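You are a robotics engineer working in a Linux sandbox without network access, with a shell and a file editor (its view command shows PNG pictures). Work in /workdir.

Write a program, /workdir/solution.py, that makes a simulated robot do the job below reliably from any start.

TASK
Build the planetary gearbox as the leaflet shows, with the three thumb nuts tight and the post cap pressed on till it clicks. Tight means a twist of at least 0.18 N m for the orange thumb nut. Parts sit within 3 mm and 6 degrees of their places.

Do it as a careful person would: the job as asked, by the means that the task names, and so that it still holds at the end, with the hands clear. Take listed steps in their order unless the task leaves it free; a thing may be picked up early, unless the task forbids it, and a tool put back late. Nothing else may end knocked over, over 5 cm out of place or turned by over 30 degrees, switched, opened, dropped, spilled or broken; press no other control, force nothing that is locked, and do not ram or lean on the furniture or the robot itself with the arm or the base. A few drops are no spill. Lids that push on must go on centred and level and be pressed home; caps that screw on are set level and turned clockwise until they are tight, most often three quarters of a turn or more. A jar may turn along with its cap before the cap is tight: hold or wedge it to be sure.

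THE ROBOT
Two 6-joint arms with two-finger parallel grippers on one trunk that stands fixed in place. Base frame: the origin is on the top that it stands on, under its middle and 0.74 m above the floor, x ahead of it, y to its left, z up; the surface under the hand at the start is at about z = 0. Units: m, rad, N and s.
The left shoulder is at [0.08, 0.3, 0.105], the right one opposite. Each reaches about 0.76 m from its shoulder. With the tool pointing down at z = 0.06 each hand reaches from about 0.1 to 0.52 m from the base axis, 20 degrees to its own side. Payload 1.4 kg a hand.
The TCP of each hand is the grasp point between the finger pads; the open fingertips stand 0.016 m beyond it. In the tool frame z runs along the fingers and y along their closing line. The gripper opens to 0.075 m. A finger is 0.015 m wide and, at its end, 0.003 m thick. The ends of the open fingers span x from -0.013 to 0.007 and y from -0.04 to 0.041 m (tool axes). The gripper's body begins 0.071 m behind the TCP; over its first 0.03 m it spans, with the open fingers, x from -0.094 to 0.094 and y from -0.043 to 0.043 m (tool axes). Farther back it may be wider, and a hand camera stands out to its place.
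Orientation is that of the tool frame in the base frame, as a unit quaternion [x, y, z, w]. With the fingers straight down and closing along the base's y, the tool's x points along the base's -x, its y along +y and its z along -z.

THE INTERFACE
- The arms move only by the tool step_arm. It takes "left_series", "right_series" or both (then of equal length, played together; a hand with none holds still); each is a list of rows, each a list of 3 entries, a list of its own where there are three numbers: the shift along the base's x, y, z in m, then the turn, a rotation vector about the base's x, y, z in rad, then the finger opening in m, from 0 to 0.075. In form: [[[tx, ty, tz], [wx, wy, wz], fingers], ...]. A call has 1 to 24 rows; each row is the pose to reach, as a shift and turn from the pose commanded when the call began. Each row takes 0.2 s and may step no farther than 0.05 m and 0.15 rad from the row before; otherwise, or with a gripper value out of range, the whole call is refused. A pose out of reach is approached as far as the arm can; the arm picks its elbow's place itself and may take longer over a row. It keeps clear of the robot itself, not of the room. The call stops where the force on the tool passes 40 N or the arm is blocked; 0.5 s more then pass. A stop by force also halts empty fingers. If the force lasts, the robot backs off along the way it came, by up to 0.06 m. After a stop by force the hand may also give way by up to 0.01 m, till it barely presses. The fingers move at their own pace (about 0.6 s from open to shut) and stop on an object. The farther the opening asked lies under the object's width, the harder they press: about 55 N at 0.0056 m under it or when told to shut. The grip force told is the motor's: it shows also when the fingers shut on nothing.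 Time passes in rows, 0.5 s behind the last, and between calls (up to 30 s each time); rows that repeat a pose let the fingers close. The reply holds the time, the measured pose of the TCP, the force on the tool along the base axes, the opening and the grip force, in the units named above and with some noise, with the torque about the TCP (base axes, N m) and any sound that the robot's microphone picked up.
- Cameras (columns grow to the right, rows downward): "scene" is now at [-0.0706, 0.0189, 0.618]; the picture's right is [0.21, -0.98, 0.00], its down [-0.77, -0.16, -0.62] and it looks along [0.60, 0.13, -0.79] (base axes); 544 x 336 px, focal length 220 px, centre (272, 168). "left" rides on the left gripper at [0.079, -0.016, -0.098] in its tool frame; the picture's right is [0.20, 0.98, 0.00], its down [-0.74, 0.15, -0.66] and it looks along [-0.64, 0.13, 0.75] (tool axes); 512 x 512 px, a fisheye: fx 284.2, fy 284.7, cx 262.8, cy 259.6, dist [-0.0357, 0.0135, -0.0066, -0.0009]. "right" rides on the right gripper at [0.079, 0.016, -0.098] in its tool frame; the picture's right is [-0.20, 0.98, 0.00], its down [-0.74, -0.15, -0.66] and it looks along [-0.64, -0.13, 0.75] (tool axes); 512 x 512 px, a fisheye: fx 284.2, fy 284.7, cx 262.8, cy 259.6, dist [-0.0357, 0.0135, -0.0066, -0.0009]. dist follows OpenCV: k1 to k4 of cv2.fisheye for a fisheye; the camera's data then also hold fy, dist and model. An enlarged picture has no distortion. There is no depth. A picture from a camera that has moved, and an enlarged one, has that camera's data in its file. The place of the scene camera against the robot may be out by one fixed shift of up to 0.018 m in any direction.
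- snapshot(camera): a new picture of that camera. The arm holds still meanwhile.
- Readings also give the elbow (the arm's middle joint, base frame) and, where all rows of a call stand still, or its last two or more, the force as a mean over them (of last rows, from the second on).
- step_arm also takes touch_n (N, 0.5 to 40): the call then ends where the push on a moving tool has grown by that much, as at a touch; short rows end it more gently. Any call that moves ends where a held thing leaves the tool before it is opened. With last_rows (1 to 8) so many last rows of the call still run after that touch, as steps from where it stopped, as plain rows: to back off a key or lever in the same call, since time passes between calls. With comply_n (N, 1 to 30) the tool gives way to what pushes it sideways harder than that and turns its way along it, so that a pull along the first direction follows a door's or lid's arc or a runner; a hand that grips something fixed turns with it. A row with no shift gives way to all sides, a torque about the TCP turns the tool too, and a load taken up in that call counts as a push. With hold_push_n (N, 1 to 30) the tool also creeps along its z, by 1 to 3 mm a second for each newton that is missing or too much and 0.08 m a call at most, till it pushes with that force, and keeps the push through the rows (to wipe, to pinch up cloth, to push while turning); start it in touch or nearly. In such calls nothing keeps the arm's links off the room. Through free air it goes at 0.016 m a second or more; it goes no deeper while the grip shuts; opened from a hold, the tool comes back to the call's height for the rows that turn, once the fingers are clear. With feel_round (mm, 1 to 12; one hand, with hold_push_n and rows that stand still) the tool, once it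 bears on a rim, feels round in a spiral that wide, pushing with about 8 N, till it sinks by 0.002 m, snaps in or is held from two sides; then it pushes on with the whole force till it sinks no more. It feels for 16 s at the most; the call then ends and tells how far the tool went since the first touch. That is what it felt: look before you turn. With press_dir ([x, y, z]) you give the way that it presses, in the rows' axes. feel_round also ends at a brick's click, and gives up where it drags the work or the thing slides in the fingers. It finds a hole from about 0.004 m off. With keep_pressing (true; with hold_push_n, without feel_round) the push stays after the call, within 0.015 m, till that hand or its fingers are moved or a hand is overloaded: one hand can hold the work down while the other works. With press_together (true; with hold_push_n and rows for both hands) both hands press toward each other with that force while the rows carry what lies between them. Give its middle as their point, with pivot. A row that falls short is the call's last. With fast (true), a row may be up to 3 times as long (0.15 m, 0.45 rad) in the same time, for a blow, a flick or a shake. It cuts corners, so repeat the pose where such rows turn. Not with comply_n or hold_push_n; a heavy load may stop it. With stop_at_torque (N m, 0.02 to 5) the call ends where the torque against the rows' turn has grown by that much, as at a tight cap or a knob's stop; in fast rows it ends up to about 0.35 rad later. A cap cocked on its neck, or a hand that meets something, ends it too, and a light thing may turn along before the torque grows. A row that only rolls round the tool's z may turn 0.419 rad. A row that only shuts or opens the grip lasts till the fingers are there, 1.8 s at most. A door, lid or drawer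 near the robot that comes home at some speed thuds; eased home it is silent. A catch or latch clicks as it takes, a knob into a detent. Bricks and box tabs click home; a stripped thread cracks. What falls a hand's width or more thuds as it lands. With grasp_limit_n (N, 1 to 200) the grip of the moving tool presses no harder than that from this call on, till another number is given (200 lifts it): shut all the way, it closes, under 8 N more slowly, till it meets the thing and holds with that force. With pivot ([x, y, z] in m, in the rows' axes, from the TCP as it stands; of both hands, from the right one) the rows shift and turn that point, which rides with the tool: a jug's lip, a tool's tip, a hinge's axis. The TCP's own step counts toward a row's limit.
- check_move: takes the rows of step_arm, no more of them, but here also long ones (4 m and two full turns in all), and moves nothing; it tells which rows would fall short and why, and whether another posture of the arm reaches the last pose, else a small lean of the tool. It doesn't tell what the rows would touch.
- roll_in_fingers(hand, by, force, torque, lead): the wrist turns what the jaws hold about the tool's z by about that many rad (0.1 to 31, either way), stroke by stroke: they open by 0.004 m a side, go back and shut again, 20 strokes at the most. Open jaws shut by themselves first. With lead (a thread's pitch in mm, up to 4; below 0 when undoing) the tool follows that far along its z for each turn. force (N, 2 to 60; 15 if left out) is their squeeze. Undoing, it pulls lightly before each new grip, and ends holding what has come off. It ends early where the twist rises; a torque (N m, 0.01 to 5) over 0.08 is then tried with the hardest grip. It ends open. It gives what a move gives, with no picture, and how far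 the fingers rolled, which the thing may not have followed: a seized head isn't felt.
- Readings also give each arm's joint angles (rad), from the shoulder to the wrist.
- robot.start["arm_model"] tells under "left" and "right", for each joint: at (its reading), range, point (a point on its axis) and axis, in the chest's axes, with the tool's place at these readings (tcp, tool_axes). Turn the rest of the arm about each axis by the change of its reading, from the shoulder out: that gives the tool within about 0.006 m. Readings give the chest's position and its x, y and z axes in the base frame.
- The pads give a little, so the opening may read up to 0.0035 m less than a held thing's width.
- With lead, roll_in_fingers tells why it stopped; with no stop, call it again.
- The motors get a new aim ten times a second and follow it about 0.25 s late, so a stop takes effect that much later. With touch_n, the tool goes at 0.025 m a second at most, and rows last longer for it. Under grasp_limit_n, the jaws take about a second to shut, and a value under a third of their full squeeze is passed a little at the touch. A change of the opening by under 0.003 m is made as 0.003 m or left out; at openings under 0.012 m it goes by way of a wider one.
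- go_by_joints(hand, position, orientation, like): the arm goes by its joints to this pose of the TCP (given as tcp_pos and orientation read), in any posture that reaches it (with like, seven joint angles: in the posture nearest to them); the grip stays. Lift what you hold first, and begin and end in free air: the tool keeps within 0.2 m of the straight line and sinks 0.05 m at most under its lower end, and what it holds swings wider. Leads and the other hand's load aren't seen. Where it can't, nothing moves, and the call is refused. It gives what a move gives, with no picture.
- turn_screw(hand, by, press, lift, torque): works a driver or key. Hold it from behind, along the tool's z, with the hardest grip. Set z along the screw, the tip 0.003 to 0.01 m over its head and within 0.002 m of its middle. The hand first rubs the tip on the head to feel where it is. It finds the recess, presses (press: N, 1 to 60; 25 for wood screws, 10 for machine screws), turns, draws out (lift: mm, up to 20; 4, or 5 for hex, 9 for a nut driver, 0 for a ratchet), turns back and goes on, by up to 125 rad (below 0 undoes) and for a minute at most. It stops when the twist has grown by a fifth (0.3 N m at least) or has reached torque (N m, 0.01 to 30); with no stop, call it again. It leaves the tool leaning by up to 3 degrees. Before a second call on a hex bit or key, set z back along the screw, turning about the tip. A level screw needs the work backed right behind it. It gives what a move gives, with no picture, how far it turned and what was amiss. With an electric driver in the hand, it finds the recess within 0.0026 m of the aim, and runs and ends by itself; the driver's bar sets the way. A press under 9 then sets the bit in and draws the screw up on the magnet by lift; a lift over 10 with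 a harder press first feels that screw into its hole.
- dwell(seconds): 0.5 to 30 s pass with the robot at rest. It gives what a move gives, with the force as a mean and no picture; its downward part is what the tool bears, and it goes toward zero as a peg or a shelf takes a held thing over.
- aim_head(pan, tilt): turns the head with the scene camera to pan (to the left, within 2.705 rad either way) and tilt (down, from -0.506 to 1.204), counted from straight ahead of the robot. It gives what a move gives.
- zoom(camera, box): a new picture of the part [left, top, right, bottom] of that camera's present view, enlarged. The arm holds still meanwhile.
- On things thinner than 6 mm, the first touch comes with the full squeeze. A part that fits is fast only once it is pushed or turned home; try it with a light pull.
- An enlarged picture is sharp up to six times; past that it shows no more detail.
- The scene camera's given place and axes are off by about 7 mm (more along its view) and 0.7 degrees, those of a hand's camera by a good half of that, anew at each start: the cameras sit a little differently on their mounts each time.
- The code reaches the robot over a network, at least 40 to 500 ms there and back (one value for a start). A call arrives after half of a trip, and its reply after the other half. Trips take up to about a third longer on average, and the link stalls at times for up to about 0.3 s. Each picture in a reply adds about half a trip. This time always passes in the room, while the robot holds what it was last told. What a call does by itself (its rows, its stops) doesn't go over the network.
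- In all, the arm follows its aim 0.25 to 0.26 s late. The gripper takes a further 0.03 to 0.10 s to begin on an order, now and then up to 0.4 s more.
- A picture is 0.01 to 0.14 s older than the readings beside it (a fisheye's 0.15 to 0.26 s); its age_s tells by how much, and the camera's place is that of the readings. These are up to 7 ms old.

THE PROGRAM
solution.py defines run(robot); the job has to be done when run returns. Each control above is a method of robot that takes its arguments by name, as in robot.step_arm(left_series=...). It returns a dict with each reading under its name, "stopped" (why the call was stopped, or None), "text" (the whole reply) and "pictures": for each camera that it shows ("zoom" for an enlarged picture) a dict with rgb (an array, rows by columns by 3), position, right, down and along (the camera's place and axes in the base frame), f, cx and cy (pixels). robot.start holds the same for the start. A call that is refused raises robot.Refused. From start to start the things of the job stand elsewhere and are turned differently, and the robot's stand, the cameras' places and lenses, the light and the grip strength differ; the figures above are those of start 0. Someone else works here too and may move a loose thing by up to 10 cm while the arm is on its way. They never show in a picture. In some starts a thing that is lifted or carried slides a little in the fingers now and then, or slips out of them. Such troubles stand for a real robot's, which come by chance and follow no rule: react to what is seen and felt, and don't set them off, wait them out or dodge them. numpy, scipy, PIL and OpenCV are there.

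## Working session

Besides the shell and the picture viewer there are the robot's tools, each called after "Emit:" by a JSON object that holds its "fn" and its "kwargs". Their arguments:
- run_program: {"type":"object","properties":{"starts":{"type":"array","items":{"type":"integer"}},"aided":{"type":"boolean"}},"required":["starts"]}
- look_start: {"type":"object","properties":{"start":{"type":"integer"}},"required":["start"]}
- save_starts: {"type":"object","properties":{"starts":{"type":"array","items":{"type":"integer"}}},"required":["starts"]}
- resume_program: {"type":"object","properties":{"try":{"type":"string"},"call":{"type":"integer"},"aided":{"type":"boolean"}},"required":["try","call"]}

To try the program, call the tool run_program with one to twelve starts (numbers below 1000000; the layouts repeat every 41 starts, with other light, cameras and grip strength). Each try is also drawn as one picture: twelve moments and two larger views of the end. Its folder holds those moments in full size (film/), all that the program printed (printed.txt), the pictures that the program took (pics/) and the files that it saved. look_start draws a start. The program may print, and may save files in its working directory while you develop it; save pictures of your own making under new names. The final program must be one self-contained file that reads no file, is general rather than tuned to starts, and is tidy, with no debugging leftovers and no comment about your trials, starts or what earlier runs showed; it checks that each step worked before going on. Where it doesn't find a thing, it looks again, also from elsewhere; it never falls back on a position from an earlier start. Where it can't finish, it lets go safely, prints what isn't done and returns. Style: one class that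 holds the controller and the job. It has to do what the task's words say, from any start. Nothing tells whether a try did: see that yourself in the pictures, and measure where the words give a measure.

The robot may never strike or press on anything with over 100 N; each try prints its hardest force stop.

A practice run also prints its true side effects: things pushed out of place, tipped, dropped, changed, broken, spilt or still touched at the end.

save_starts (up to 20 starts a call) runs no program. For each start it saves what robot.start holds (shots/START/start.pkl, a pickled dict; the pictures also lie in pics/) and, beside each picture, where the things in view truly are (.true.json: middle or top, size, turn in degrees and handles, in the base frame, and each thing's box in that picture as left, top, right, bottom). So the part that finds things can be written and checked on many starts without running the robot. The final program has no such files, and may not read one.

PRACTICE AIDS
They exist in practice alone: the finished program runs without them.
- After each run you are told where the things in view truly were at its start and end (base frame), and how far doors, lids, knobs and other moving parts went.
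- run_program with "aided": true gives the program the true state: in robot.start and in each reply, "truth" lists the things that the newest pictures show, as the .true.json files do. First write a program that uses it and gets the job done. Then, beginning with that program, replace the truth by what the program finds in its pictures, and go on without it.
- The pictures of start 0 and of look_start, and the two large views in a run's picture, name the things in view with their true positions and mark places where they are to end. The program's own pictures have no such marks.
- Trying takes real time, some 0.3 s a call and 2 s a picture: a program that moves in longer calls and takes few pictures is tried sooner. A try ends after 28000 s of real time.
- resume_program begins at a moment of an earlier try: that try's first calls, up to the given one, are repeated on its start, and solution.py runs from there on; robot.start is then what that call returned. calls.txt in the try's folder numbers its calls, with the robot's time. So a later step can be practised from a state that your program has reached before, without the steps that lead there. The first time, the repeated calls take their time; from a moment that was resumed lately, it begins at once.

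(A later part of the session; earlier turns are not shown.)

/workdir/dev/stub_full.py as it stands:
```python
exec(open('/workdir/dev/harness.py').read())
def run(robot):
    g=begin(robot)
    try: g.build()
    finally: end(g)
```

```bash
cd /workdir; cp dev/stub_full.py solution.py; cat dev/harness.py dev/lib.py dev/show.sh; cat src/i_kinds.py src/p_class.py src/q_travel.py
```

```text
exec(open('/workdir/dev/lib.py').read())
import time,copy
from rec import Rec
cv2.setNumThreads(1)
np.set_printoptions(precision=1,suppress=True,linewidth=220)
def fmt(x):
    if isinstance(x,np.ndarray) and x.shape==(4,4): return '(%.1f %.1f %.1f y%.1f t%.1f)'%(*x[:3,3]*1e3,np.degrees(yaw_of(x)),np.degrees(tilt_of(x)))
    if isinstance(x,np.ndarray) and x.shape==(6,): return '[%.1f %.1f %.1f|%.1f %.1f %.1f]'%(*x[:3]*1e3,*np.degrees(x[3:]))
    if isinstance(x,(float,np.floating)): return '%.4g'%x
    if isinstance(x,SimpleNamespace) or (isinstance(x,list) and x and isinstance(x[0],tuple)): return ''
    return str(x)
class Dev(GearboxBuilder):
    def note(s,*a):
        R=s.robot;n=len(R.log)-1+R.offset
        R.notes.write('%d %s\n'%(n,' '.join(fmt(x) for x in a)));R.notes.flush()
        if len(a)>5 and isinstance(a[2],SimpleNamespace):
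            names={id(k.model):k.name for k in s.kinds.values()};names.update({id(m):i for i,m in enumerate(s.gripper.blockers)})
            p=a[2].picture
            pickle.dump(dict(n=n,what=a[0],kind=a[1],picture={**p,'rgb':cv2.imencode('.png',p['rgb'])[1].tobytes()},cam=a[2].frame,frame=a[3],conf=a[4],others=[(names[id(m)],f) for m,f in a[5] if id(m) in names]),R.fits);R.fits.flush()
    def state(s):
        def P(p): return None if p is None else {**vars(p),'kind':p.kind.name}
        return copy.deepcopy(dict(arms={k:{**{x:y for x,y in vars(a).items() if x!='blank'},'held':P(a.held)} for k,a in s.arms.items()},mat=s.mat,base=P(s.base),loose=[P(p) for p in s.loose],mounted=[P(p) for p in s.mounted],grid_shift=s.grid_shift,random=s.random))
    def restore(s,d):
        def P(p): return None if p is None else SimpleNamespace(**{**p,'kind':s.kinds[p['kind']]})
        s.arms={k:SimpleNamespace(**{**vars(s.arms[k]),**a,'held':P(a['held'])}) for k,a in d['arms'].items()}
        s.mat,s.grid_shift,s.random=d['mat'],d['grid_shift'],d['random'];s.base=P(d['base']);s.loose=[P(p) for p in d['loose']];s.mounted=[P(p) for p in d['mounted']]
    def checkpoint(s,label):
        R=s.robot;n=len(R.log)-1+R.offset;R.states[n]=s.state();s.note('CHECKPOINT',label,'t=',R.t,'real',time.time()-R.t0,'cpu',time.process_time())
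    def mount(s,*step):
        s.checkpoint(step[0]);return super().mount(*step)
def begin(robot,resume=None):
    R=Rec(robot);R.offset=0;R.notes=open('notes.txt','w');R.fits=open('fits.pkl','wb');R.states={};R.t0=time.time()
    if resume:
        R.offset=resume[1];d=pickle.load(open('/workdir/runs/%s/states.pkl'%resume[0],'rb'));R.start=d['start'];g=Dev(R);g.restore(d[resume[1]])
        R.states={k:v for k,v in d.items() if k!='start' and k<=resume[1]}
    else: g=Dev(R)
    return g
def end(g):
    R=g.robot;g.checkpoint('END')
    import resource;g.note('mem MB',resource.getrusage(resource.RUSAGE_SELF).ru_maxrss/1024)
    pickle.dump({'start':R.start,**R.states},open('states.pkl','wb'))
    pickle.dump([(fn,kw,{k:v for k,v in r.items() if k!='pictures'}) for fn,kw,r in R.log],open('log.pkl','wb'))
import sys,pickle,os
sys.path.insert(0,'/workdir/dev')
import glob
SRC=''.join(open(f).read() for f in sorted(glob.glob('/workdir/src/[a-y]_*.py')));BUILT='/tmp/built_%d.py'%os.getpid()
import linecache;linecache.cache[BUILT]=(len(SRC),None,SRC.splitlines(True),BUILT);exec(compile(SRC,BUILT,'exec'))
#!/bin/bash
# usage: show.sh RUN pattern
for R in $(ls -d /workdir/runs/$1 /workdir/runs/$1_* 2>/dev/null); do echo "== $(basename $R)"; grep -E "$2" $R/notes.txt | cut -c1-${3:-140}; done


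# ---------------------------------------------------------------- the kinds of parts and the leaflet's steps

FULL = 2 * np.pi
AROUND, BOTH_WAYS = np.arange(24) * FULL / 24, (0, np.pi)
GEARS = ('planet', 'sun')
TILTS = (0.15, 0.0, 0.3, 0.45, 0.6, -0.15, -0.3)
# Name, place on the base, height of the seat and height at which the part meets its pin; in mm.
STEPS = [('bearing', (0, 0), 10, POST_TOP), ('carrier', (0, 0), 19, POST_TOP), ('ring', (0, 0), 10, STUD_TOP),
         *[('planet', pin, 26.5, 19 + PIN_TOP) for pin in PINS], ('sun', (0, 0), 26.5, POST_TOP),
         ('cover', (0, 0), 58, STUD_TOP), *[('nut', stud, 66, STUD_TOP) for stud in STUDS],
         ('crank', (0, 0), 67.5, 76.5), ('cap', (0, 0), 76.5, POST_TOP)]


def grip_places():
    """For each kind: the spot between the pads, the hand's heading, the width, the fingertips' height and a cost."""
    def round_grips(width, floor):
        return [((0, 0), yaw, width, floor, 0) for yaw in AROUND]

    def across_arms(radius, phase, cost):
        return [(polar(radius, arm), arm + way, 16, 1.3, cost) for arm in THIRDS + phase for way in BOTH_WAYS]

    return {
        'base': [], 'bearing': round_grips(30, 1.5), 'planet': round_grips(18, 15.5), 'sun': round_grips(23, 29),
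        'nut': round_grips(25.5, 5.5), 'cap': round_grips(20, 3), 'cover': across_arms(32, 0, 0),
        'carrier': [(polar(-12, arm), arm + np.pi / 2 + way, 52, 1.3, 0) for arm in THIRDS for way in BOTH_WAYS]
        + across_arms(20, np.pi, 0.8),
        'ring': [(stud, at + way + yaw + np.pi / 2, 16.9, 31.5, 0.8 * abs(yaw)) for stud, at in zip(STUDS, THIRDS)
                 for way in BOTH_WAYS for yaw in np.linspace(-0.75, 0.75, 7)],
        'crank': [((0, 0), yaw + way, 31, 1.5, 0.3 * abs(yaw)) for yaw in np.linspace(-0.6, 0.6, 7) for way in BOTH_WAYS]}


def make_grip(spot, yaw, width, floor, cost, tilt):
    """A grip, with the tool's pose in the part's frame."""
    rotation, pinch = hand_pose((0, 0, 0), yaw, tilt)[:3, :3], np.array([0.5 + 5 * tilt, 0, 12])
    height = floor + 3.5 * np.cos(tilt) + ((7 if tilt > 0 else -4.5) - pinch[0]) * np.sin(tilt)
    return SimpleNamespace(tool=pose((np.r_[spot, height] - rotation @ pinch) * MM, rotation), width=width * MM,
                           cost=cost + 1.5 * abs(tilt - TILTS[0]) + 2 * max(-tilt, 0))


def make_kinds():
    """What is known of each kind of part. Its outline repeats after one turn, and its details after another."""
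    plain, third = ['plain', 'dark'], FULL / 3
    looks = {'base': (plain, 20, FULL / 4, FULL), 'bearing': (['red', *plain], 1, 0, 0),
             'carrier': (['yellow', 'plain'], 3, third, third), 'ring': (['blue'], 3, third, third),
             'planet': (plain, 7, 0, FULL / 12), 'sun': (['red'], 8, 0, FULL / 4), 'cover': (plain, 4, third, third),
             'nut': (['orange'], 4, 0, 0), 'crank': (['green'], 3, FULL, FULL), 'cap': (['dark'], 7, 0, 0)}
    trials = {name: [upright(0, 0, 0, yaw) for yaw in np.linspace(-0.08, 0.08, 9)] for name in ('carrier', 'ring', 'cover', 'crank')}
    trials['base'] = [upright(0, 9 * MM, 0, yaw + less) @ upright(0, -9 * MM)
                      for yaw in AROUND[::6] for less in np.linspace(-0.06, 0.06, 7)]
    for name, count in (('planet', 6), ('sun', 18), ('nut', 5)):
        trials[name] = [upright(0, 0, 0, np.radians(5 * step)) for step in range(count)]
    kinds, places = {}, grip_places()
    for name, shape in part_shapes().items():
        colours, thinnest, outline_period, period = looks[name]
        model = make_model(*shape)
        kinds[name] = SimpleNamespace(
            name=name, model=model, colours=colours, thinnest=thinnest * MM, outline_period=outline_period,
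            period=period, trials=trials.get(name, [np.eye(4)]), dots=thinned(model.skin, 1.4 * MM),
            area=model.voxels.any(0).sum() * model.cell ** 2, height=model.points[:, 2].max(),
            radius=np.linalg.norm(model.points[:, :2], axis=1).max(), push={'bearing': 30, 'cap': 32}.get(name, 9),
            standoff=THREAD * (name == 'nut'),
            grips=[make_grip(*place, tilt) for place in places[name] for tilt in TILTS])
    return kinds


def copies(kind, frame):
    """The poses in which a part looks just as it does in this one."""
    yaws = np.arange(0, FULL - 0.01, kind.period) if kind.period else AROUND
    return [frame @ upright(0, 0, 0, yaw) for yaw in yaws]


def copy_like(kind, frame, other):
    """The copy of a pose that is turned most like another pose."""
    yaw = yaw_of(inverse(frame) @ other)
    return frame @ upright(0, 0, 0, yaw - wrapped(yaw, kind.period) if kind.period else yaw)


def raised(frame, height):
    return pose(height * UP) @ frame


def apart(frame, other):
    return np.linalg.norm(frame[:3, 3] - other[:3, 3])


PICK_SLACK, RELEASE_SLACK, PICK_LIFT, CLEAR_HEIGHT, RELAY_STRAIN = 0.012, 0.005, 0.06, 0.108, 2.0
STROKE_SLACK, NUT_SEAT, THREAD, PITCH, TIGHT_TWIST = 0.014, 0.066, 0.006, 0.001, 0.28
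LIGHT_GRIP, FULL_GRIP, GUARD_ZONE = 15, 200, 0.05


class Setback(Exception):
    """A move or a step did not go as planned."""


class Failure(Exception):
    """The job cannot go on."""


class GearboxBuilder:
    """Measures the arms and the parts, then puts the gearbox together in the leaflet's order."""

    def __init__(self, robot):
        self.robot = robot
        self.arms = {}
        for side in ('left', 'right'):
            nominal = arm_geometry(robot.start, side)
            angles = backward(nominal, read_pose(robot.start, side))
            self.arms[side] = SimpleNamespace(
                side=side, nominal=nominal, shape=corrected(nominal, np.zeros(len(ERROR_DOUBT))), angles=angles,
                aim=angles.copy(), goal=None, ways=np.zeros(6), opening=OPEN, width=OPEN, held=None, tint=None,
                blank=robot.start['pictures'][side])
            self.arms[side].parked_balls = np.concatenate(arm_balls(self.arms[side].shape, PARKED))
        self.gripper, self.kinds = make_gripper(), make_kinds()
        self.plate = make_model([prism(boxed(-40, 40, -105, 105), 0, 12)], cell=2.0, spacing=5)
        self.flange = make_model([rod(60, 0, 30)], cell=2.0, spacing=5)
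        self.other_kit = make_model([prism(boxed(-340, 0, -200, -80), 0, 36), prism(boxed(-340, 0, -400, -200), 0, 100)],
                                    cell=2.0, spacing=20)
        self.random = np.random.default_rng(1)
        self.mat = self.base = self.grid_shift = self.lost_at = self.threaded = None
        self.loose, self.mounted, self.spoilt = [], [], []
        self.clicks = 0

    # ------------------------------------------------------------ moving an arm

    def ask(self, name, **arguments):
        try:
            reply = getattr(self.robot, name)(**arguments)
        except self.robot.Refused as refusal:
            raise Setback('%s was refused: %s' % (name, refusal))
        self.clicks += 'click' in reply['text']
        for side, arm in self.arms.items():
            if side + '_tcp_pos' in reply:
                angles = backward(arm.nominal, read_pose(reply, side))
                arm.angles = arm.angles if angles is None else angles
                arm.width = reply[side + '_width']
        return reply

    def tool(self, arm):
        return true_tool(arm.shape, arm.angles)

    def posture(self, arm, tool):
        angles = angles_for(arm.shape, tool, 0.0)
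        if angles is None:
            raise Setback('a pose is out of reach')
        return angles

    def series(self, arm, aims, opening):
        begin = forward(arm.nominal, arm.aim)
        steps = [difference(forward(arm.nominal, aim), begin).tolist() for aim in aims]
        return {arm.side + '_series': [[step[:3], step[3:], float(opening)] for step in steps]}

    def command(self, arm, aims, **options):
        """Play a series of commanded joint angles. Returns the last reply."""
        for first in range(0, len(aims), 24):
            reply = self.ask('step_arm', **self.series(arm, aims[first:first + 24], arm.opening), **options)
            arm.aim = aims[first:first + 24][-1]
            halted = reply['stopped'] or ('as far as the arm can' in reply['text'] and 'a pose was out of reach')
            if halted:
                arm.aim, arm.goal = arm.angles.copy(), self.tool(arm)
            if arm.held is not None and (arm.width < 0.004 or 'left the tool' in str(halted)):
                name, self.lost_at, arm.held = arm.held.kind.name, apply(self.tool(arm), arm.held.in_hand[:3, 3]), None
                raise Setback('the %s slipped out of the fingers' % name)
            if halted:
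                raise Setback('%s arm: %s' % (arm.side, halted))
        return reply

    def follow(self, arm, path, **options):
        """Run the joints through a series of readings, leading each by its friction."""
        lead, anchor, aims = arm.aim - arm.angles, arm.angles, []
        for angles, onward in zip(path, [*path[1:], path[-1]]):
            way = np.sign(onward - anchor) * (np.abs(onward - anchor) > 0.0004)
            lead = np.where(way == 0, lead, way * np.clip(way * lead, JOINT_PLAY, 1.5 * JOINT_PLAY))
            anchor = np.where(way == 0, anchor, onward)
            aims.append(angles + lead)
        arm.goal, arm.ways = true_tool(arm.shape, path[-1]), np.sign(lead)
        return self.command(arm, aims, **options)

    def paced(self, arm, posture_at, pace=1.0):
        """Readings along a path, a function of 0 to 1, spaced as rows that start and end gently."""
        shares = np.linspace(0, 1, 41)
        tools = [forward(arm.nominal, posture_at(share)) for share in shares]
        steps = np.array([difference(*pair) for pair in zip(tools[1:], tools)])
        lengths = np.maximum(np.linalg.norm(steps[:, :3], axis=1) / 0.04, np.linalg.norm(steps[:, 3:], axis=1) / 0.115)
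        covered = np.r_[0, np.cumsum(lengths / pace + 1e-6)]
        count = int(np.ceil(covered[-1])) + 2
        speeds = np.minimum(np.minimum(np.arange(count) + 1, count - np.arange(count)), 3.0)
        marks = np.r_[0, np.cumsum(speeds)] / speeds.sum() * covered[-1]
        return [posture_at(share) for share in np.interp(marks, covered, shares)]

    def swing(self, arm, *corners):
        """Move the joints evenly from posture to posture, in free air. A lag beyond friction is made up for later."""
        self.follow(arm, self.paced(arm, along_path([arm.angles, *corners])))
        arm.aim = arm.angles + np.clip(arm.aim - arm.angles, -2.2 * JOINT_PLAY, 2.2 * JOINT_PLAY)

    def glide(self, arm, goal, pace=0.25, **options):
        """Move the tool along a straight line."""
        begin = self.tool(arm)
        step = difference(goal, begin)
        return self.follow(arm, self.paced(arm, lambda share: self.posture(arm, nudged(begin, share * step)), pace), **options)

    def creep(self, arm, goal, gains=1.0, circle=0.0, wiggle=0.0, **options):
        """One short step that also makes up for the last step's miss, which is measured at the held part.

        On the way the part can run round a small spiral and wiggle about the vertical."""
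        point = np.zeros(3) if arm.held is None else arm.held.in_hand[:3, 3]
        miss = np.clip((apply(arm.goal, point) - apply(self.tool(arm), point)) * gains, -1.5 * MM, 1.5 * MM)
        slopes = jacobian(arm.shape, arm.angles, point)
        step = self.posture(arm, goal) - self.posture(arm, arm.goal)
        step[:3] += np.linalg.solve(slopes[:3, :3], miss)
        ways = np.where(np.abs(step) > 0.0006, np.sign(step), arm.ways) * (circle == 0)
        ways[3:] = arm.ways[3:]
        begin = arm.aim + (ways - arm.ways) * 0.4 * JOINT_PLAY
        arm.goal, arm.ways = goal, ways
        count = 24 if circle else max(2, int(np.abs(step).max() / 0.012) + 1)
        shares = np.arange(1, count + 1) / count
        aims, swell = begin + np.outer(shares, step), np.sin(np.pi * shares)
        aims[:, :3] += polar(circle * swell, 3.7 * FULL * shares) @ np.linalg.inv(slopes[:3, :3])[:, :2].T
        aims += np.outer(wiggle * swell * np.sin(2.5 * FULL * shares), np.linalg.solve(slopes, np.eye(6)[5]))
        return self.command(arm, aims, **options)

    def set_fingers(self, arm, opening, force=FULL_GRIP):
        if opening != arm.opening:
            arm.opening = opening
            self.command(arm, [arm.aim], grasp_limit_n=force)

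    def view(self, arm, centre=None, half=0.05):
        """A picture of a hand's camera; with a centre, enlarged to show that much on each side of it."""
        if centre is None:
            picture = self.ask('snapshot', camera=arm.side)['pictures'][arm.side]
        else:
            local = apply(inverse(self.tool(arm) @ arm.shape.camera), centre)
            picture = self.ask('zoom', camera=arm.side, box=zoom_box(arm.blank, local, half))['pictures']['zoom']
        arm.angles = backward(arm.nominal, camera_pose(picture) @ inverse(arm.nominal.camera))
        return make_view(picture, self.tool(arm) @ arm.shape.camera)

    def rest(self):
        """Wait until the pictures show the arm standing still."""
        self.ask('dwell', seconds=0.5)

    # ------------------------------------------------------------ keeping clear

    def other_arm(self, arm):
        return self.arms['left' if arm.side == 'right' else 'right']

    def ready_arms(self):
        return [arm for arm in self.arms.values() if arm.tint is not None]

    def bodies(self, without=None):
        """Models and poses of the known things on the table."""
        parts = [self.base, *self.mounted, self.threaded, *self.loose]
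        return [(part.kind.model, part.pose) for part in parts if part is not None and part is not without]

    def gaps(self, arm, angles, load=np.zeros((0, 4))):
        """About how far an arm in a posture is from the leaflet and the wall, and from the robot's own body."""
        upper, fore, hand = arm_balls(arm.shape, angles)
        hand = np.r_[hand, load]
        moving = np.r_[upper[-3:], fore, hand]
        x, y, z, radius = moving.T
        leaflet = (self.mat.far - x) * 0.94 + z * 0.34 - 0.7 * radius
        wall = self.mat.left + 0.105 - y - radius
        pole = np.hypot(x, y) - radius - np.interp(z, (0.03, 0.12), (0.06, 0.02))
        own = min(pole.min(), ball_gap(hand, upper), ball_gap(moving, self.other_arm(arm).parked_balls))
        return min(leaflet.min(), wall.min()), own

    def barred(self, arm, postures, opening):
        """Which of a series of postures the robot would not go to, while the other arm parks."""
        other = self.other_arm(arm)
        parking = other.aim + np.outer(np.minimum(np.arange(1, len(postures) + 1) / 4, 1), PARKED - other.aim)
        reply = self.ask('check_move', **self.series(arm, postures, opening), **self.series(other, parking, OPEN))
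        rows = re.findall(r'\d+', reply.get(arm.side + ' hand would fall short', '').split('(')[0])
        return np.isin(np.arange(len(postures)) + 1, np.array(rows, int))

    def travel(self, arm, goal):
        """Go to a posture by a way that keeps clear of everything."""
        if goal is not PARKED:
            self.park(self.other_arm(arm))
        points, load = hand_points(self.gripper, arm.width)[::3], np.zeros((0, 3))
        if arm.held is not None:
            load = thinned(apply(arm.held.in_hand, arm.held.kind.model.skin), 6 * MM)
            points, load = np.r_[points, load], thinned(load, 25 * MM)
        land = relief(self.bodies() + self.fixtures(), (0.25, 0.15), 0.7, 4 * MM)

        def gaps(angles):
            tool = true_tool(arm.shape, angles)
            lowered = apply(tool, points) - 0.012 * UP
            balls = np.c_[apply(tool, load), np.full(len(load), 0.01)]
            return np.array([room_in(land, lowered), lowered[:, 2].min() + 0.01, *self.gaps(arm, angles, balls)])

        needed = np.minimum(np.minimum(gaps(arm.angles), gaps(goal)) - 0.002, 0.02)
        best = (-0.02, None)
        for way in self.ways(arm, goal):
            postures = list(map(along_path([arm.angles, *way, goal]), np.linspace(0.02, 0.98, 40)))
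            least = np.min([gaps(angles) for angles in postures], 0)
            margin = np.min(least - needed)
            if margin > best[0] and not (least[3] < GUARD_ZONE and self.barred(arm, postures[1::2], arm.opening).any()):
                best = (margin, way)
            if best[0] >= 0:
                break
        if best[1] is None:
            raise Setback('there is no free way for the %s arm' % arm.side)
        self.swing(arm, *best[1], goal)

    def parked(self, arm):
        return np.abs(arm.angles - PARKED).max() < 0.1

    def park(self, arm):
        if not self.parked(arm):
            self.travel(arm, PARKED)

    def ways(self, arm, goal):
        """Lists of postures to go through, the shorter detours first."""
        yield []
        ends = [arm.angles, goal]
        wrists = [wrist_place(arm.shape, angles) for angles in ends]
        for height, nearest, farthest in ((0.3, 0, 1), (0.33, 0.2, 0.33), (0.38, 0.2, 0.26), (0.42, 0.12, 0.16)):
            lifted = [with_wrist_at(arm.shape, angles, np.clip(out, nearest, farthest), np.clip(z, height, 0.42))
                      for angles, (out, z) in zip(ends, wrists)]
            if all(angles is not None for angles in lifted):
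                yield from (lifted[:1], lifted[1:], [(lifted[0] + lifted[1]) / 2], lifted)

    def fixtures(self):
        """The plates under the arms and the pole, and the room that the other kit takes, as bodies."""
        plates = [(self.plate, upright(*arm.shape.foot[:2])) for arm in self.arms.values()]
        return plates + [(self.flange, np.eye(4)), (self.other_kit, upright(self.mat.far, self.mat.right))]

    # ------------------------------------------------------------ measuring the mat and the arms

    def find_mat(self):
        """Fold the arms away, turn the head to the mat and take its edges, on the safe side."""
        for arm in self.arms.values():
            out, height = wrist_place(arm.shape, arm.angles)
            lifted = with_wrist_at(arm.shape, arm.angles, out - 0.08, height + 0.04)
            self.swing(arm, *([] if lifted is None else [lifted]), np.r_[arm.angles[0], -0.6, 1.6, 1.2, 0, 0], PARKED)
        for pan, tilt in ((0.4, 1.05), (0.1, 0.95), (0.7, 1.0)):
            self.ask('aim_head', pan=pan, tilt=tilt)
            picture = self.ask('snapshot', camera='scene')['pictures']['scene']
            tint = mat_tint(picture, camera_pose(picture))
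            self.mat = None if tint is None else mat_edges([make_view(picture, camera_pose(picture))], tint)
            if self.mat is not None:
                self.mat.far, self.mat.left = self.mat.far - 0.03, self.mat.left - 0.02
                return
        raise Setback('the cutting mat is not to be seen')

    def lookouts(self, arm, spots, farthest, count=1500):
        """Free postures high over the table, and for each which of the spots its camera shows well."""
        postures, shown = [], []
        for _ in range(count):
            heading, out = self.random.uniform(-1.9, 1.9), self.random.uniform(0.19, 0.47)
            position = np.r_[arm.shape.foot[:2] + polar(out, heading), self.random.uniform(0.155, 0.2)]
            tool = hand_pose(position, heading + self.random.uniform(-1.8, 1.8), self.random.uniform(-0.1, 0.5))
            tool = nudged(tool, np.r_[0, 0, 0, self.random.normal(0, 0.1, 3)])
            angles = angles_for(arm.shape, tool, 0.08)
            if angles is None or position[1] < self.mat.right - 0.03:
                continue
            seen = in_clear_view(apply(inverse(tool @ arm.shape.camera), spots), farthest)
            if seen.any() and min(self.gaps(arm, angles)) > 0.03:
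                postures.append(angles)
                shown.append(seen)
        return np.reshape(postures, (-1, 6)), np.reshape(shown, (-1, len(spots)))

    def measuring_postures(self, arm, count):
        """A tour of unlike postures from which the hand's camera sees the mat well."""
        mat = self.mat
        postures, shown = self.lookouts(arm, table_spots(mat.near + 0.03, mat.far, mat.right + 0.03, mat.left), 0.4, 2000)
        postures, chosen = postures[shown.sum(1) >= 20], [USUAL_ANGLES]
        for _ in range(min(count, len(postures))):
            novelty = np.linalg.norm((postures[:, None] - chosen) * (1.5, 1, 1, 1, 1.5, 0.6), axis=2).min(1)
            chosen.append(postures[np.argmax(novelty)])
        tour, chosen = [arm.angles], chosen[1:]
        while chosen:
            tour.append(chosen.pop(np.argmin(np.linalg.norm((np.array(chosen) - tour[-1]) * JOINT_WEIGHT, axis=1))))
        return tour[1:]

    def calibrate(self, arm):
        """Learn from pictures of the grid how an arm and its camera truly stand."""
        span, errors, taken = (self.mat.right + 0.03, self.mat.left + 0.07), np.zeros(len(ERROR_DOUBT)), []
        for _ in range(3):
            for angles in self.measuring_postures(arm, 12):
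                with suppress(Setback):
                    self.travel(arm, angles)
                    self.rest()
                    taken.append(SimpleNamespace(picture=self.view(arm).picture, angles=arm.angles, seen=None))
            for askew in (True, False):
                for shot in taken:
                    if shot.seen is None:
                        shape = corrected(arm.nominal, errors)
                        shot.seen = camera_by_grid(shot.picture, true_tool(shape, shot.angles) @ shape.camera, span, askew)
                pairs = [(shot.angles, shot.seen) for shot in taken if shot.seen is not None]
                if pairs:
                    errors, miss = fit_errors(arm.nominal, pairs, errors)
            if len(pairs) >= 9 and miss < 1.2:
                break
        else:
            raise Setback('the %s arm could not be measured against the mat' % arm.side)
        if self.grid_shift is None:
            self.grid_shift = errors[12:14].copy()
        errors[12:14] = wrapped(errors[12:14] - self.grid_shift, GRID_PITCH * GRID_BOLD)
        arm.shape = corrected(arm.nominal, errors)
        views = [make_view(shot.picture, true_tool(arm.shape, shot.angles) @ arm.shape.camera) for shot in taken]
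        arm.tint = np.median([tint for tint in (mat_tint(view.picture, view.frame) for view in views) if tint is not None], 0)
        if arm.side == 'left':
            self.mat = mat_edges(views, arm.tint) or self.mat
```

```bash
cd /workdir; cat src/r_look.py src/s_plan.py src/t_move.py
```

```text
    # ------------------------------------------------------------ finding the parts

    def fingers(self, arm):
        """The fingers as bodies that block the camera's view."""
        return [(model, self.tool(arm) @ pose((0, side * arm.width / 2, 0)))
                for model, side in zip(self.gripper.blockers, (1, -1))]

    def blockers(self, arm, without=None):
        """All that is known to block a hand camera's view."""
        held = [] if arm.held in (None, without) else [(arm.held.kind.model, self.tool(arm) @ arm.held.in_hand)]
        return self.fingers(arm) + held + self.bodies(without)

    def examine(self, arm, kind, guess, part=None):
        """Look closely where a part is thought to stand. Returns its pose, or None if it is not there."""
        view = self.view(arm, apply(guess, kind.height / 2 * UP), max(0.05, kind.radius + 0.02))
        others = self.blockers(arm, part)
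        floor = floor_map(view, arm.tint, guess[:3, 3], kind.radius + 0.07, 1.2 * MM, others)
        found = [frame for score, frame in sightings(floor, kind) if score > 0.3 and apart(frame, guess) < 0.03]
        if not found:
            return None
        score, frame = slide(view, kind.model, [found[0] @ trial for trial in kind.trials], others, 0.009)
        frame, confirmed = fit_pose([view], kind.model, frame, (0.01, 0.01, 0, 0, 0, 0.2), others, (7, 4, 3, 2, 2))
        self.note('examine', kind.name, view, frame, confirmed, others, score)
        return frame if confirmed > 0.35 else None

    def lacking(self, kind):
        """How many parts of a kind are not accounted for."""
        known = [self.base, *self.mounted, self.threaded, *self.loose, *[arm.held for arm in self.arms.values()]]
        return max(1, [step[0] for step in STEPS].count(kind.name)) - sum(part is not None and part.kind is kind for part in known)

    def look_round(self, arm, centre, half):
        """Note the parts round a spot that are not known to stand there."""
        floor = floor_map(self.view(arm), arm.tint, centre, half, 1.5 * MM, self.blockers(arm) + self.fixtures())
        kinds = [kind for kind in self.kinds.values() if self.lacking(kind) > 0 or any(part.kind is kind for part in self.loose)]
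        guesses = [(score, guess, kind) for kind in kinds for score, guess in sightings(floor, kind)
                   if score > (0.35 if self.lacking(kind) > 0 else 0.55) and -0.12 < guess[0, 3] < self.mat.far + 0.05
                   and guess[1, 3] < self.mat.left + 0.1]
        for _, guess, kind in sorted(guesses, key=lambda entry: -entry[0] - 3 * entry[2].radius):
            middle = apply(guess, kind.dots.mean(0) * (1, 1, 0))
            if room_in(relief(self.bodies(), middle, 0.02, 2 * MM), middle[None]) < 0.006:
                continue
            frame = self.examine(arm, kind, guess)
            if frame is None:
                continue
            part = SimpleNamespace(kind=kind, pose=frame, seat=None, in_hand=None)
            if kind.name == 'base':
                self.base = part
                self.move_base(frame)
                continue
            if self.lacking(kind) <= 0:
                for other in [other for other in self.loose if other.kind is kind and apart(other.pose, frame) < 0.13]:
                    self.confirm(arm, other)
            self.loose.append(part)

    def confirm(self, arm, part):
        """Measure a loose part anew, and forget it if it is gone. Tells whether it is there."""
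        frame = self.examine(arm, part.kind, part.pose, part)
        if frame is None:
            self.loose = [other for other in self.loose if other is not part]
        else:
            part.pose = copy_like(part.kind, frame, part.pose)
        return frame is not None

    def move_base(self, frame):
        self.base.pose = frame
        for part in self.mounted + [self.threaded] * (self.threaded is not None):
            part.pose = frame @ part.seat

    def search(self, done, near=None):
        """Look over the table from ever new places, first round a spot if one is given, until done() holds."""
        mat = self.mat
        spots = table_spots(-0.05, mat.far + 0.04, mat.right - 0.07, mat.left + 0.09)
        worth = np.where(spots[:, 0] > 0.08, 1.0, 0.3)
        if near is not None:
            worth = worth * (1 + 30 * np.exp(-np.sum((spots - near)[:, :2] ** 2, 1) / 0.1 ** 2))
        for side, farthest in (('left', 0.38), ('left', 0.42), ('right', 0.38), ('left', 0.32)):
            arm, unseen = self.arms[side], worth.copy()
            if done() or (side == 'right' and mat.right > -0.1):
                continue
            self.prepare(arm)
            postures, shown = self.lookouts(arm, spots, farthest)
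            while not done() and len(postures) and (shown @ unseen).max() > 0.5:
                best = np.argmax(shown @ unseen)
                unseen[shown[best]] = 0
                with suppress(Setback):
                    self.travel(arm, postures[best])
                    self.rest()
                    self.look_round(arm, spots[shown[best]].mean(0), 0.27)
        return done()

    def prepare(self, arm):
        """Measure an arm before it is first used."""
        if arm.tint is None:
            self.calibrate(arm)

    # ------------------------------------------------------------ choosing grips

    def strain(self, arm, tool, opening, land, lift, least):
        """How awkward it is to bring the opened hand straight down by lift to a pose; infinite if it cannot be done."""
        postures = [angles_for(arm.shape, raised(tool, height), 0.05) for height in (0, lift)]
        if postures[0] is None or postures[1] is None:
            return np.inf
        room = room_in(land, apply(tool, hand_points(self.gripper, opening)))
        if room < least:
            return np.inf
        outer, own = np.min([self.gaps(arm, angles) for angles in postures], 0)
        if outer < 0.004 or own < -0.025:
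            return np.inf
        joints = min(joint_room(arm.shape, angles) for angles in postures)
        tried = sum(np.linalg.norm(difference(tool, other) * (40, 40, 40, 3, 3, 3)) < 1 for other in self.spoilt)
        shortfalls = np.clip([1 - room / (least + 3 * MM), 1 - outer / 0.035, 0.5 - own / 0.07, 1 - joints / 0.2], 0, 1)
        strain = 2.5 * np.sum(shortfalls ** 2) + 0.15 * abs(postures[0][5]) + 0.4 * abs(postures[0][4]) + 2 * tried
        return strain + (self.guard_strain(arm, tool, postures[1], opening) if own < GUARD_ZONE else 0)

    def guard_strain(self, arm, tool, above, opening):
        """Ask whether the robot lets the hand come down to a pose near its body, and with how much play."""
        shifts = [np.r_[polar(play, way), -play / 2, 0, 0, 0] for play in (3 * MM, 7 * MM) for way in AROUND[::4]]
        around = [angles_for(arm.shape, nudged(tool, shift), 0.0) for shift in shifts]
        outside = with_wrist_at(arm.shape, above, max(0.26, wrist_place(arm.shape, above)[0]), 0.33)
        if outside is None or any(angles is None for angles in around):
            return np.inf
        barred = self.barred(arm, [*np.linspace(arm.aim, outside, 6)[1:], above, *around], opening)
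        return np.inf if barred[5:12].any() else 1.5 * barred[12:].any()

    def pick_strains(self, arm, part, frame, wanted=None):
        """The strain of each grip on a part that stands in this pose."""
        land = relief(self.bodies(part) + self.fixtures() + [(part.kind.model, frame)], frame[:3, 3], 0.2, MM)
        return np.array([np.inf if wanted is not None and not wanted[number] else
                         self.strain(arm, frame @ grip.tool, grip.width + PICK_SLACK, land, PICK_LIFT, 2.5 * MM) + grip.cost
                         for number, grip in enumerate(part.kind.grips)])

    def seat_strains(self, arm, kind, seats):
        """The strain of each grip (rows) at some copies of a seat (columns)."""
        land, known = relief(self.bodies(self.threaded), seats[0][:3, 3], 0.2, MM), {}
        strains = np.zeros((len(kind.grips), len(seats)))
        for column, frame in enumerate(seats):
            for row, grip in enumerate(kind.grips):
                tool = frame @ grip.tool
                key = tuple(np.rint(tool[:3].ravel() * 2000).astype(int))
                if key not in known:
                    known[key] = self.strain(arm, tool, grip.width + RELEASE_SLACK, land, CLEAR_HEIGHT - frame[2, 3], MM)
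                strains[row, column] = known[key]
        return strains

    def plan_move(self, part, seat):
        """An arm, a grip and a goal for a part: its seat, or a free spot from where it can be taken to its seat."""
        kind, options = part.kind, []
        picks = {side: self.pick_strains(arm, part, part.pose) for side, arm in self.arms.items()}
        seats = {side: self.seat_strains(arm, kind, copies(kind, seat)) for side, arm in self.arms.items()}
        hurdle = {side: 1.5 * (arm.tint is None) + 0.3 * (side == 'right') for side, arm in self.arms.items()}
        for side, arm in self.arms.items():
            strains = picks[side][:, None] + seats[side]
            row, column = np.unravel_index(np.argmin(strains), strains.shape)
            options.append((strains[row, column] + hurdle[side], arm, kind.grips[row], copies(kind, seat)[column]))
        if min(option[0] for option in options) > RELAY_STRAIN + 1.5:
            for frame in self.free_spots(part):
                onward = min((self.pick_strains(arm, part, frame, seats[side].min(1) < np.inf) + seats[side].min(1)).min()
                             + hurdle[side] for side, arm in self.arms.items())
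                for side, arm in self.arms.items() if onward < np.inf else ():
                    strains = picks[side] + self.pick_strains(arm, part, frame, picks[side] < np.inf)
                    options.append((0.6 * strains.min() + hurdle[side] + onward + RELAY_STRAIN, arm,
                                    kind.grips[np.argmin(strains)], frame))
        strain, arm, grip, goal = min(options, key=lambda option: option[0])
        self.note('plan', kind.name, arm.side, strain, goal)
        if strain == np.inf:
            raise Setback('no hand can take the %s to its place' % kind.name)
        return arm, grip, goal

    def free_spots(self, part, count=16):
        """Some poses on the mat in which a part stands clear of all else."""
        mat, land = self.mat, relief(self.bodies(part) + self.fixtures(), (0.3, 0.15), 0.6, 3 * MM)
        frames = [upright(self.random.uniform(max(mat.near - 0.03, 0.15), mat.far - 0.06),
                          self.random.uniform(mat.right + 0.04, mat.left - 0.06), 0, self.random.uniform(0, FULL))
                  for _ in range(600)]
        rooms = [min(room_in(land, apply(frame, part.kind.dots[::9]) * (1, 1, 0)), 0.03) for frame in frames]
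        merits = [room - 0.04 * abs(apart(frame, self.base.pose) - 0.16) - 0.03 * apart(frame, part.pose)
                  for room, frame in zip(rooms, frames)]
        return [frames[number] for number in np.argsort(merits)[::-1][:4 * count:4] if rooms[number] > 0.008]

    # ------------------------------------------------------------ picking and placing

    def pick(self, arm, part, grip):
        """Take a part and lift it."""
        kind, planned = part.kind, part.pose
        self.spoilt.append(planned @ grip.tool)
        self.travel(arm, self.posture(arm, raised(planned @ grip.tool, PICK_LIFT)))
        self.set_fingers(arm, OPEN)
        self.rest()
        there = self.confirm(arm, part)
        self.look_round(arm, planned[:3, 3], 0.18)
        if not there or np.linalg.norm(difference(part.pose, planned) * (1, 1, 1, 0, 0, 0.03)) > 0.005:
            self.spoilt.pop()
            raise Setback('the %s is not where it was' % kind.name)
        self.take_hold(arm, part, grip, PICK_SLACK)
        self.loose = [other for other in self.loose if other is not part]
        self.glide(arm, raised(arm.goal, PICK_LIFT))

    def take_hold(self, arm, part, grip, slack):
        """Come straight down round a part and shut the fingers on it."""
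        kind, tool = part.kind, part.pose @ grip.tool
        land = relief(self.bodies() + self.fixtures(), tool[:3, 3], 0.2, MM)
        if self.strain(arm, tool, grip.width + slack, land, 0, slack / 8) == np.inf:
            raise Setback('there is no room for the fingers at the %s' % kind.name)
        self.set_fingers(arm, grip.width + slack)
        self.glide(arm, raised(tool, kind.height + 0.008))
        self.glide(arm, raised(tool, 0.009))
        for height in (0.006, 0.003, 0.001, 0):
            self.creep(arm, raised(tool, height), 0.8)
        self.note('at pick', kind.name, difference(self.tool(arm), tool))
        self.set_fingers(arm, 0.0)
        self.note('width', kind.name, arm.width - grip.width)
        if not -0.005 < arm.width - grip.width < 0.002:
            self.let_go(arm, grip.width + slack - RELEASE_SLACK, PICK_LIFT)
            raise Setback('the grip on the %s failed' % kind.name)
        part.in_hand = inverse(self.tool(arm)) @ part.pose
        part.in_hand[1, 3] = inverse(grip.tool)[1, 3]
        arm.held = part

    def let_go(self, arm, width, lift):
        """Take off the push, open the fingers just enough and draw them straight up."""
        arm.held, arm.goal = None, self.tool(arm)
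        self.command(arm, [arm.angles])
        self.set_fingers(arm, width + RELEASE_SLACK)
        self.glide(arm, raised(arm.goal, lift))

    def measure_held(self, arm, view):
        """Refine how the held part sits in the fingers; if it has slid, search more widely."""
        part, tool = arm.held, self.tool(arm)
        model, others, pinch = part.kind.model, self.blockers(arm, part), pose((0, 0, 0.012))
        frame, confirmed = fit_pose([view], model, tool @ part.in_hand, (0.002, 0.002, 0.001, 0.05, 0.05, 0.05), others)
        for lean in (0, 0.04, -0.04, 0.08, -0.08, 0.13, -0.13, 0.19, -0.19, 0.26, -0.26):
            if confirmed > 0.52:
                break
            trials = [tool @ pinch @ pose(rotation=turn((0, lean, yaw))) @ inverse(pinch) @ part.in_hand
                      for yaw in np.linspace(-0.14, 0.14, 9)]
            _, trial = slide(view, model, trials, others, 0.008, tool[:3, [0, 2]].T)
            fit = fit_pose([view], model, trial, (0.003, 0.003, 0.003, 0.08, 0.08, 0.08), others, (16, 10, 7, 5, 3, 2, 2))
            frame, confirmed = fit if fit[1] > confirmed + 0.02 else (frame, confirmed)
        self.note('held', part.kind.name, view, frame, confirmed, others, difference(frame, tool @ part.in_hand))
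        if confirmed < 0.35:
            raise Setback('the %s is not in the fingers as it was' % part.kind.name)
        part.in_hand = inverse(tool) @ frame

    def measure_base(self, arm):
        """Refine the base's pose from where the hand is. Returns the pose as it shows from here, and the view."""
        base, doubt = self.base, (0.004, 0.004, 0.0005, 0.002, 0.002, 0.03)
        view = self.view(arm, apply(base.pose, (0, 0, 0.04)), 0.1)
        model, others = base.kind.model, self.blockers(arm, base)
        frame, confirmed = fit_pose([view], model, base.pose, doubt, others)
        if confirmed < 0.55:
            trials = [base.pose @ upright(0, 0, 0, yaw) for yaw in np.linspace(-0.25, 0.25, 21)]
            fit = fit_pose([view], model, slide(view, model, trials, others, 0.025)[1], doubt, others)
            frame, confirmed = fit if fit[1] > confirmed + 0.02 else (frame, confirmed)
        self.note('base', 'base', view, frame, confirmed, others, difference(frame, base.pose))
        if confirmed < 0.33:
            raise Setback('the base is not where it was')
        self.move_base(upright(*frame[:2, 3], 0, yaw_of(frame)))
        return frame, view

    def line_up(self, arm, seat, entry):
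        """Measure the held part and its pin in one picture. Returns the tool's pose that seats the part."""
        part = arm.held
        self.rest()
        base, wide = self.measure_base(arm)
        tip = apply(base @ seat, (entry - seat[2, 3]) * UP)
        view = self.view(arm, (tip + apply(self.tool(arm) @ part.in_hand, part.kind.height / 2 * UP)) / 2,
                         max(0.04, part.kind.radius + 0.015))
        self.measure_held(arm, view)
        others = self.blockers(arm, self.base)
        fine, confirmed = fit_pose([view], self.base.kind.model, base, (0.0005, 0.0005, 0, 0, 0, 0.002), others, (5, 3, 2, 2))
        self.note('fine', 'base', view, fine, confirmed, others, difference(fine, base))
        if part.kind.name == 'planet':
            swing = self.swing_of(arm, [wide, view], fine, 'carrier')
            seat = upright(0, 0, 0, swing) @ seat @ upright(0, 0, 0, -3 * swing)
        if part.kind.name == 'crank':
            seat = seat @ upright(0, 0, 0, self.swing_of(arm, [wide, view], fine, 'sun'))
        return fine @ copy_like(part.kind, seat, inverse(fine) @ self.tool(arm) @ part.in_hand) @ inverse(part.in_hand)

    def swing_of(self, arm, views, base, name):
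        """How far a mounted part that can turn on the post is turned from its place."""
        part = next(part for part in self.mounted if part.kind.name == name)
        others = self.blockers(arm, part)
        fits = [fit_pose(views, part.kind.model, base @ part.seat @ upright(0, 0, 0, yaw), (0.0004, 0.0004, 0, 0, 0, 0.05), others)
                for yaw in (0, 0.08, -0.08, 0.18, -0.18)]
        frame, confirmed = max(fits, key=lambda fit: fit[1])
        self.note('swing', name, views[0], frame, confirmed, others, difference(frame, base @ part.seat))
        if confirmed > 0.3:
            part.seat = upright(0, 0, part.seat[2, 3], yaw_of(inverse(base) @ frame))
        return wrapped(yaw_of(part.seat), part.kind.period)

    def height_over(self, arm, goal):
        point = arm.held.in_hand[:3, 3]
        return (apply(self.tool(arm), point) - apply(goal, point))[2]

    def lower(self, arm, goal, bottom, stride, gain, limit):
        """Sink the held part to a height over the goal, unless it lags behind by limit. Tells whether it got there."""
        height = (arm.goal[:3, 3] - goal[:3, 3])[2]
        while self.height_over(arm, goal) > bottom + 0.8 * MM:
            lag = self.height_over(arm, arm.goal)
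            if lag > limit:
                return False
            height -= min(stride, limit + 1.5 * MM - lag if lag > MM else stride, max(self.height_over(arm, goal) - bottom, MM))
            reply = self.creep(arm, raised(goal, height), (gain, gain, 0.5 * (lag < 0.8 * MM)))
            point = pose(arm.held.in_hand[:3, 3])
            self.note('lower', self.height_over(arm, goal), difference(self.tool(arm) @ point, arm.goal @ point), reply[arm.side + '_wrist_force'], self.clicks)
        return True

    def thread_on(self, arm, goal, rise, circle):
        """Let the held part spiral slowly down onto the tip of its pin, so that it slides in at a light touch."""
        point = pose(arm.held.in_hand[:3, 3])
        self.creep(arm, raised(goal, rise + 0.007), 0.5)
        for height, gain in ((4, 0.5), (2.5, 0.5), (0.7, 0.4), (-1.1, 0), (-2.8, 0), (-4, 0)):
            reply = self.creep(arm, raised(goal, rise + height * MM), gain, circle, 0.25 * circle / max(arm.held.kind.radius, 0.03) * (height < 0))
            self.note('feel', height, self.height_over(arm, goal) - rise, difference(self.tool(arm) @ point, arm.goal @ point), reply[arm.side + '_wrist_force'])
            if height < 0 and self.height_over(arm, goal) < rise - 2 * MM:
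                return True
        return False

    def work_down(self, arm, goal):
        """Push the threaded part down to its seat. Tells whether it got there, or so near that it will slide home."""
        kind = arm.held.kind
        for again in (False, True):
            if again:
                self.creep(arm, raised(goal, self.height_over(arm, goal) - 1.5 * MM), 0, 3 * MM, 0.7 * MM / kind.radius)
            if self.lower(arm, goal, 0.018, 7 * MM, 0, kind.push / STIFFNESS):
                self.lower(arm, goal, kind.standoff - 3 * MM, 3 * MM, 0, kind.push / STIFFNESS)
            if self.height_over(arm, goal) < kind.standoff + (11 * MM if kind.name in GEARS else 2 * MM):
                return True
        return False

    def insert(self, arm, seat, entry):
        """Thread the held part onto its pin and lower it to its seat."""
        part, rise = arm.held, entry - seat[2, 3]
        goal = self.base.pose @ seat @ inverse(part.in_hand)
        self.spoilt.append(goal)
        self.travel(arm, self.posture(arm, raised(goal, CLEAR_HEIGHT - seat[2, 3])))
        goal = self.line_up(arm, seat, entry)
        self.glide(arm, raised(goal, self.height_over(arm, goal) - 0.003))
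        for circle, phase in ((3, 0), (4, 0), (2.4, 0.1), (5, -0.1), (3.3, 0.2)):
            self.glide(arm, raised(goal, rise + 0.018), 0.2)
            self.creep(arm, raised(goal, rise + 0.016), 0.5, 3 * MM)
            goal = self.line_up(arm, seat @ upright(0, 0, 0, phase * (part.kind.name in GEARS)), entry)
            if self.thread_on(arm, goal, rise, circle * MM) and self.work_down(arm, goal):
                return
            self.note('jam', self.height_over(arm, goal))
            self.glide(arm, raised(goal, rise + 0.021), 0.15)
        raise Setback('the %s does not go onto its pin' % part.kind.name)

    def put_down(self, arm, frame):
        """Stand the held part on the table."""
        part = arm.held
        self.travel(arm, self.posture(arm, raised(frame @ inverse(part.in_hand), PICK_LIFT)))
        self.rest()
        with suppress(Setback):
            self.measure_held(arm, self.view(arm, apply(self.tool(arm) @ part.in_hand, part.kind.height / 2 * UP),
                                             max(0.04, part.kind.radius + 0.015)))
        goal = frame @ inverse(part.in_hand)
        self.glide(arm, raised(goal, 0.008))
        self.lower(arm, goal, -3 * MM, 2 * MM, 0.6, 1.5 * MM)
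        part.pose = frame
        self.loose.append(part)
        self.let_go(arm, arm.width + 0.004, PICK_LIFT)
```

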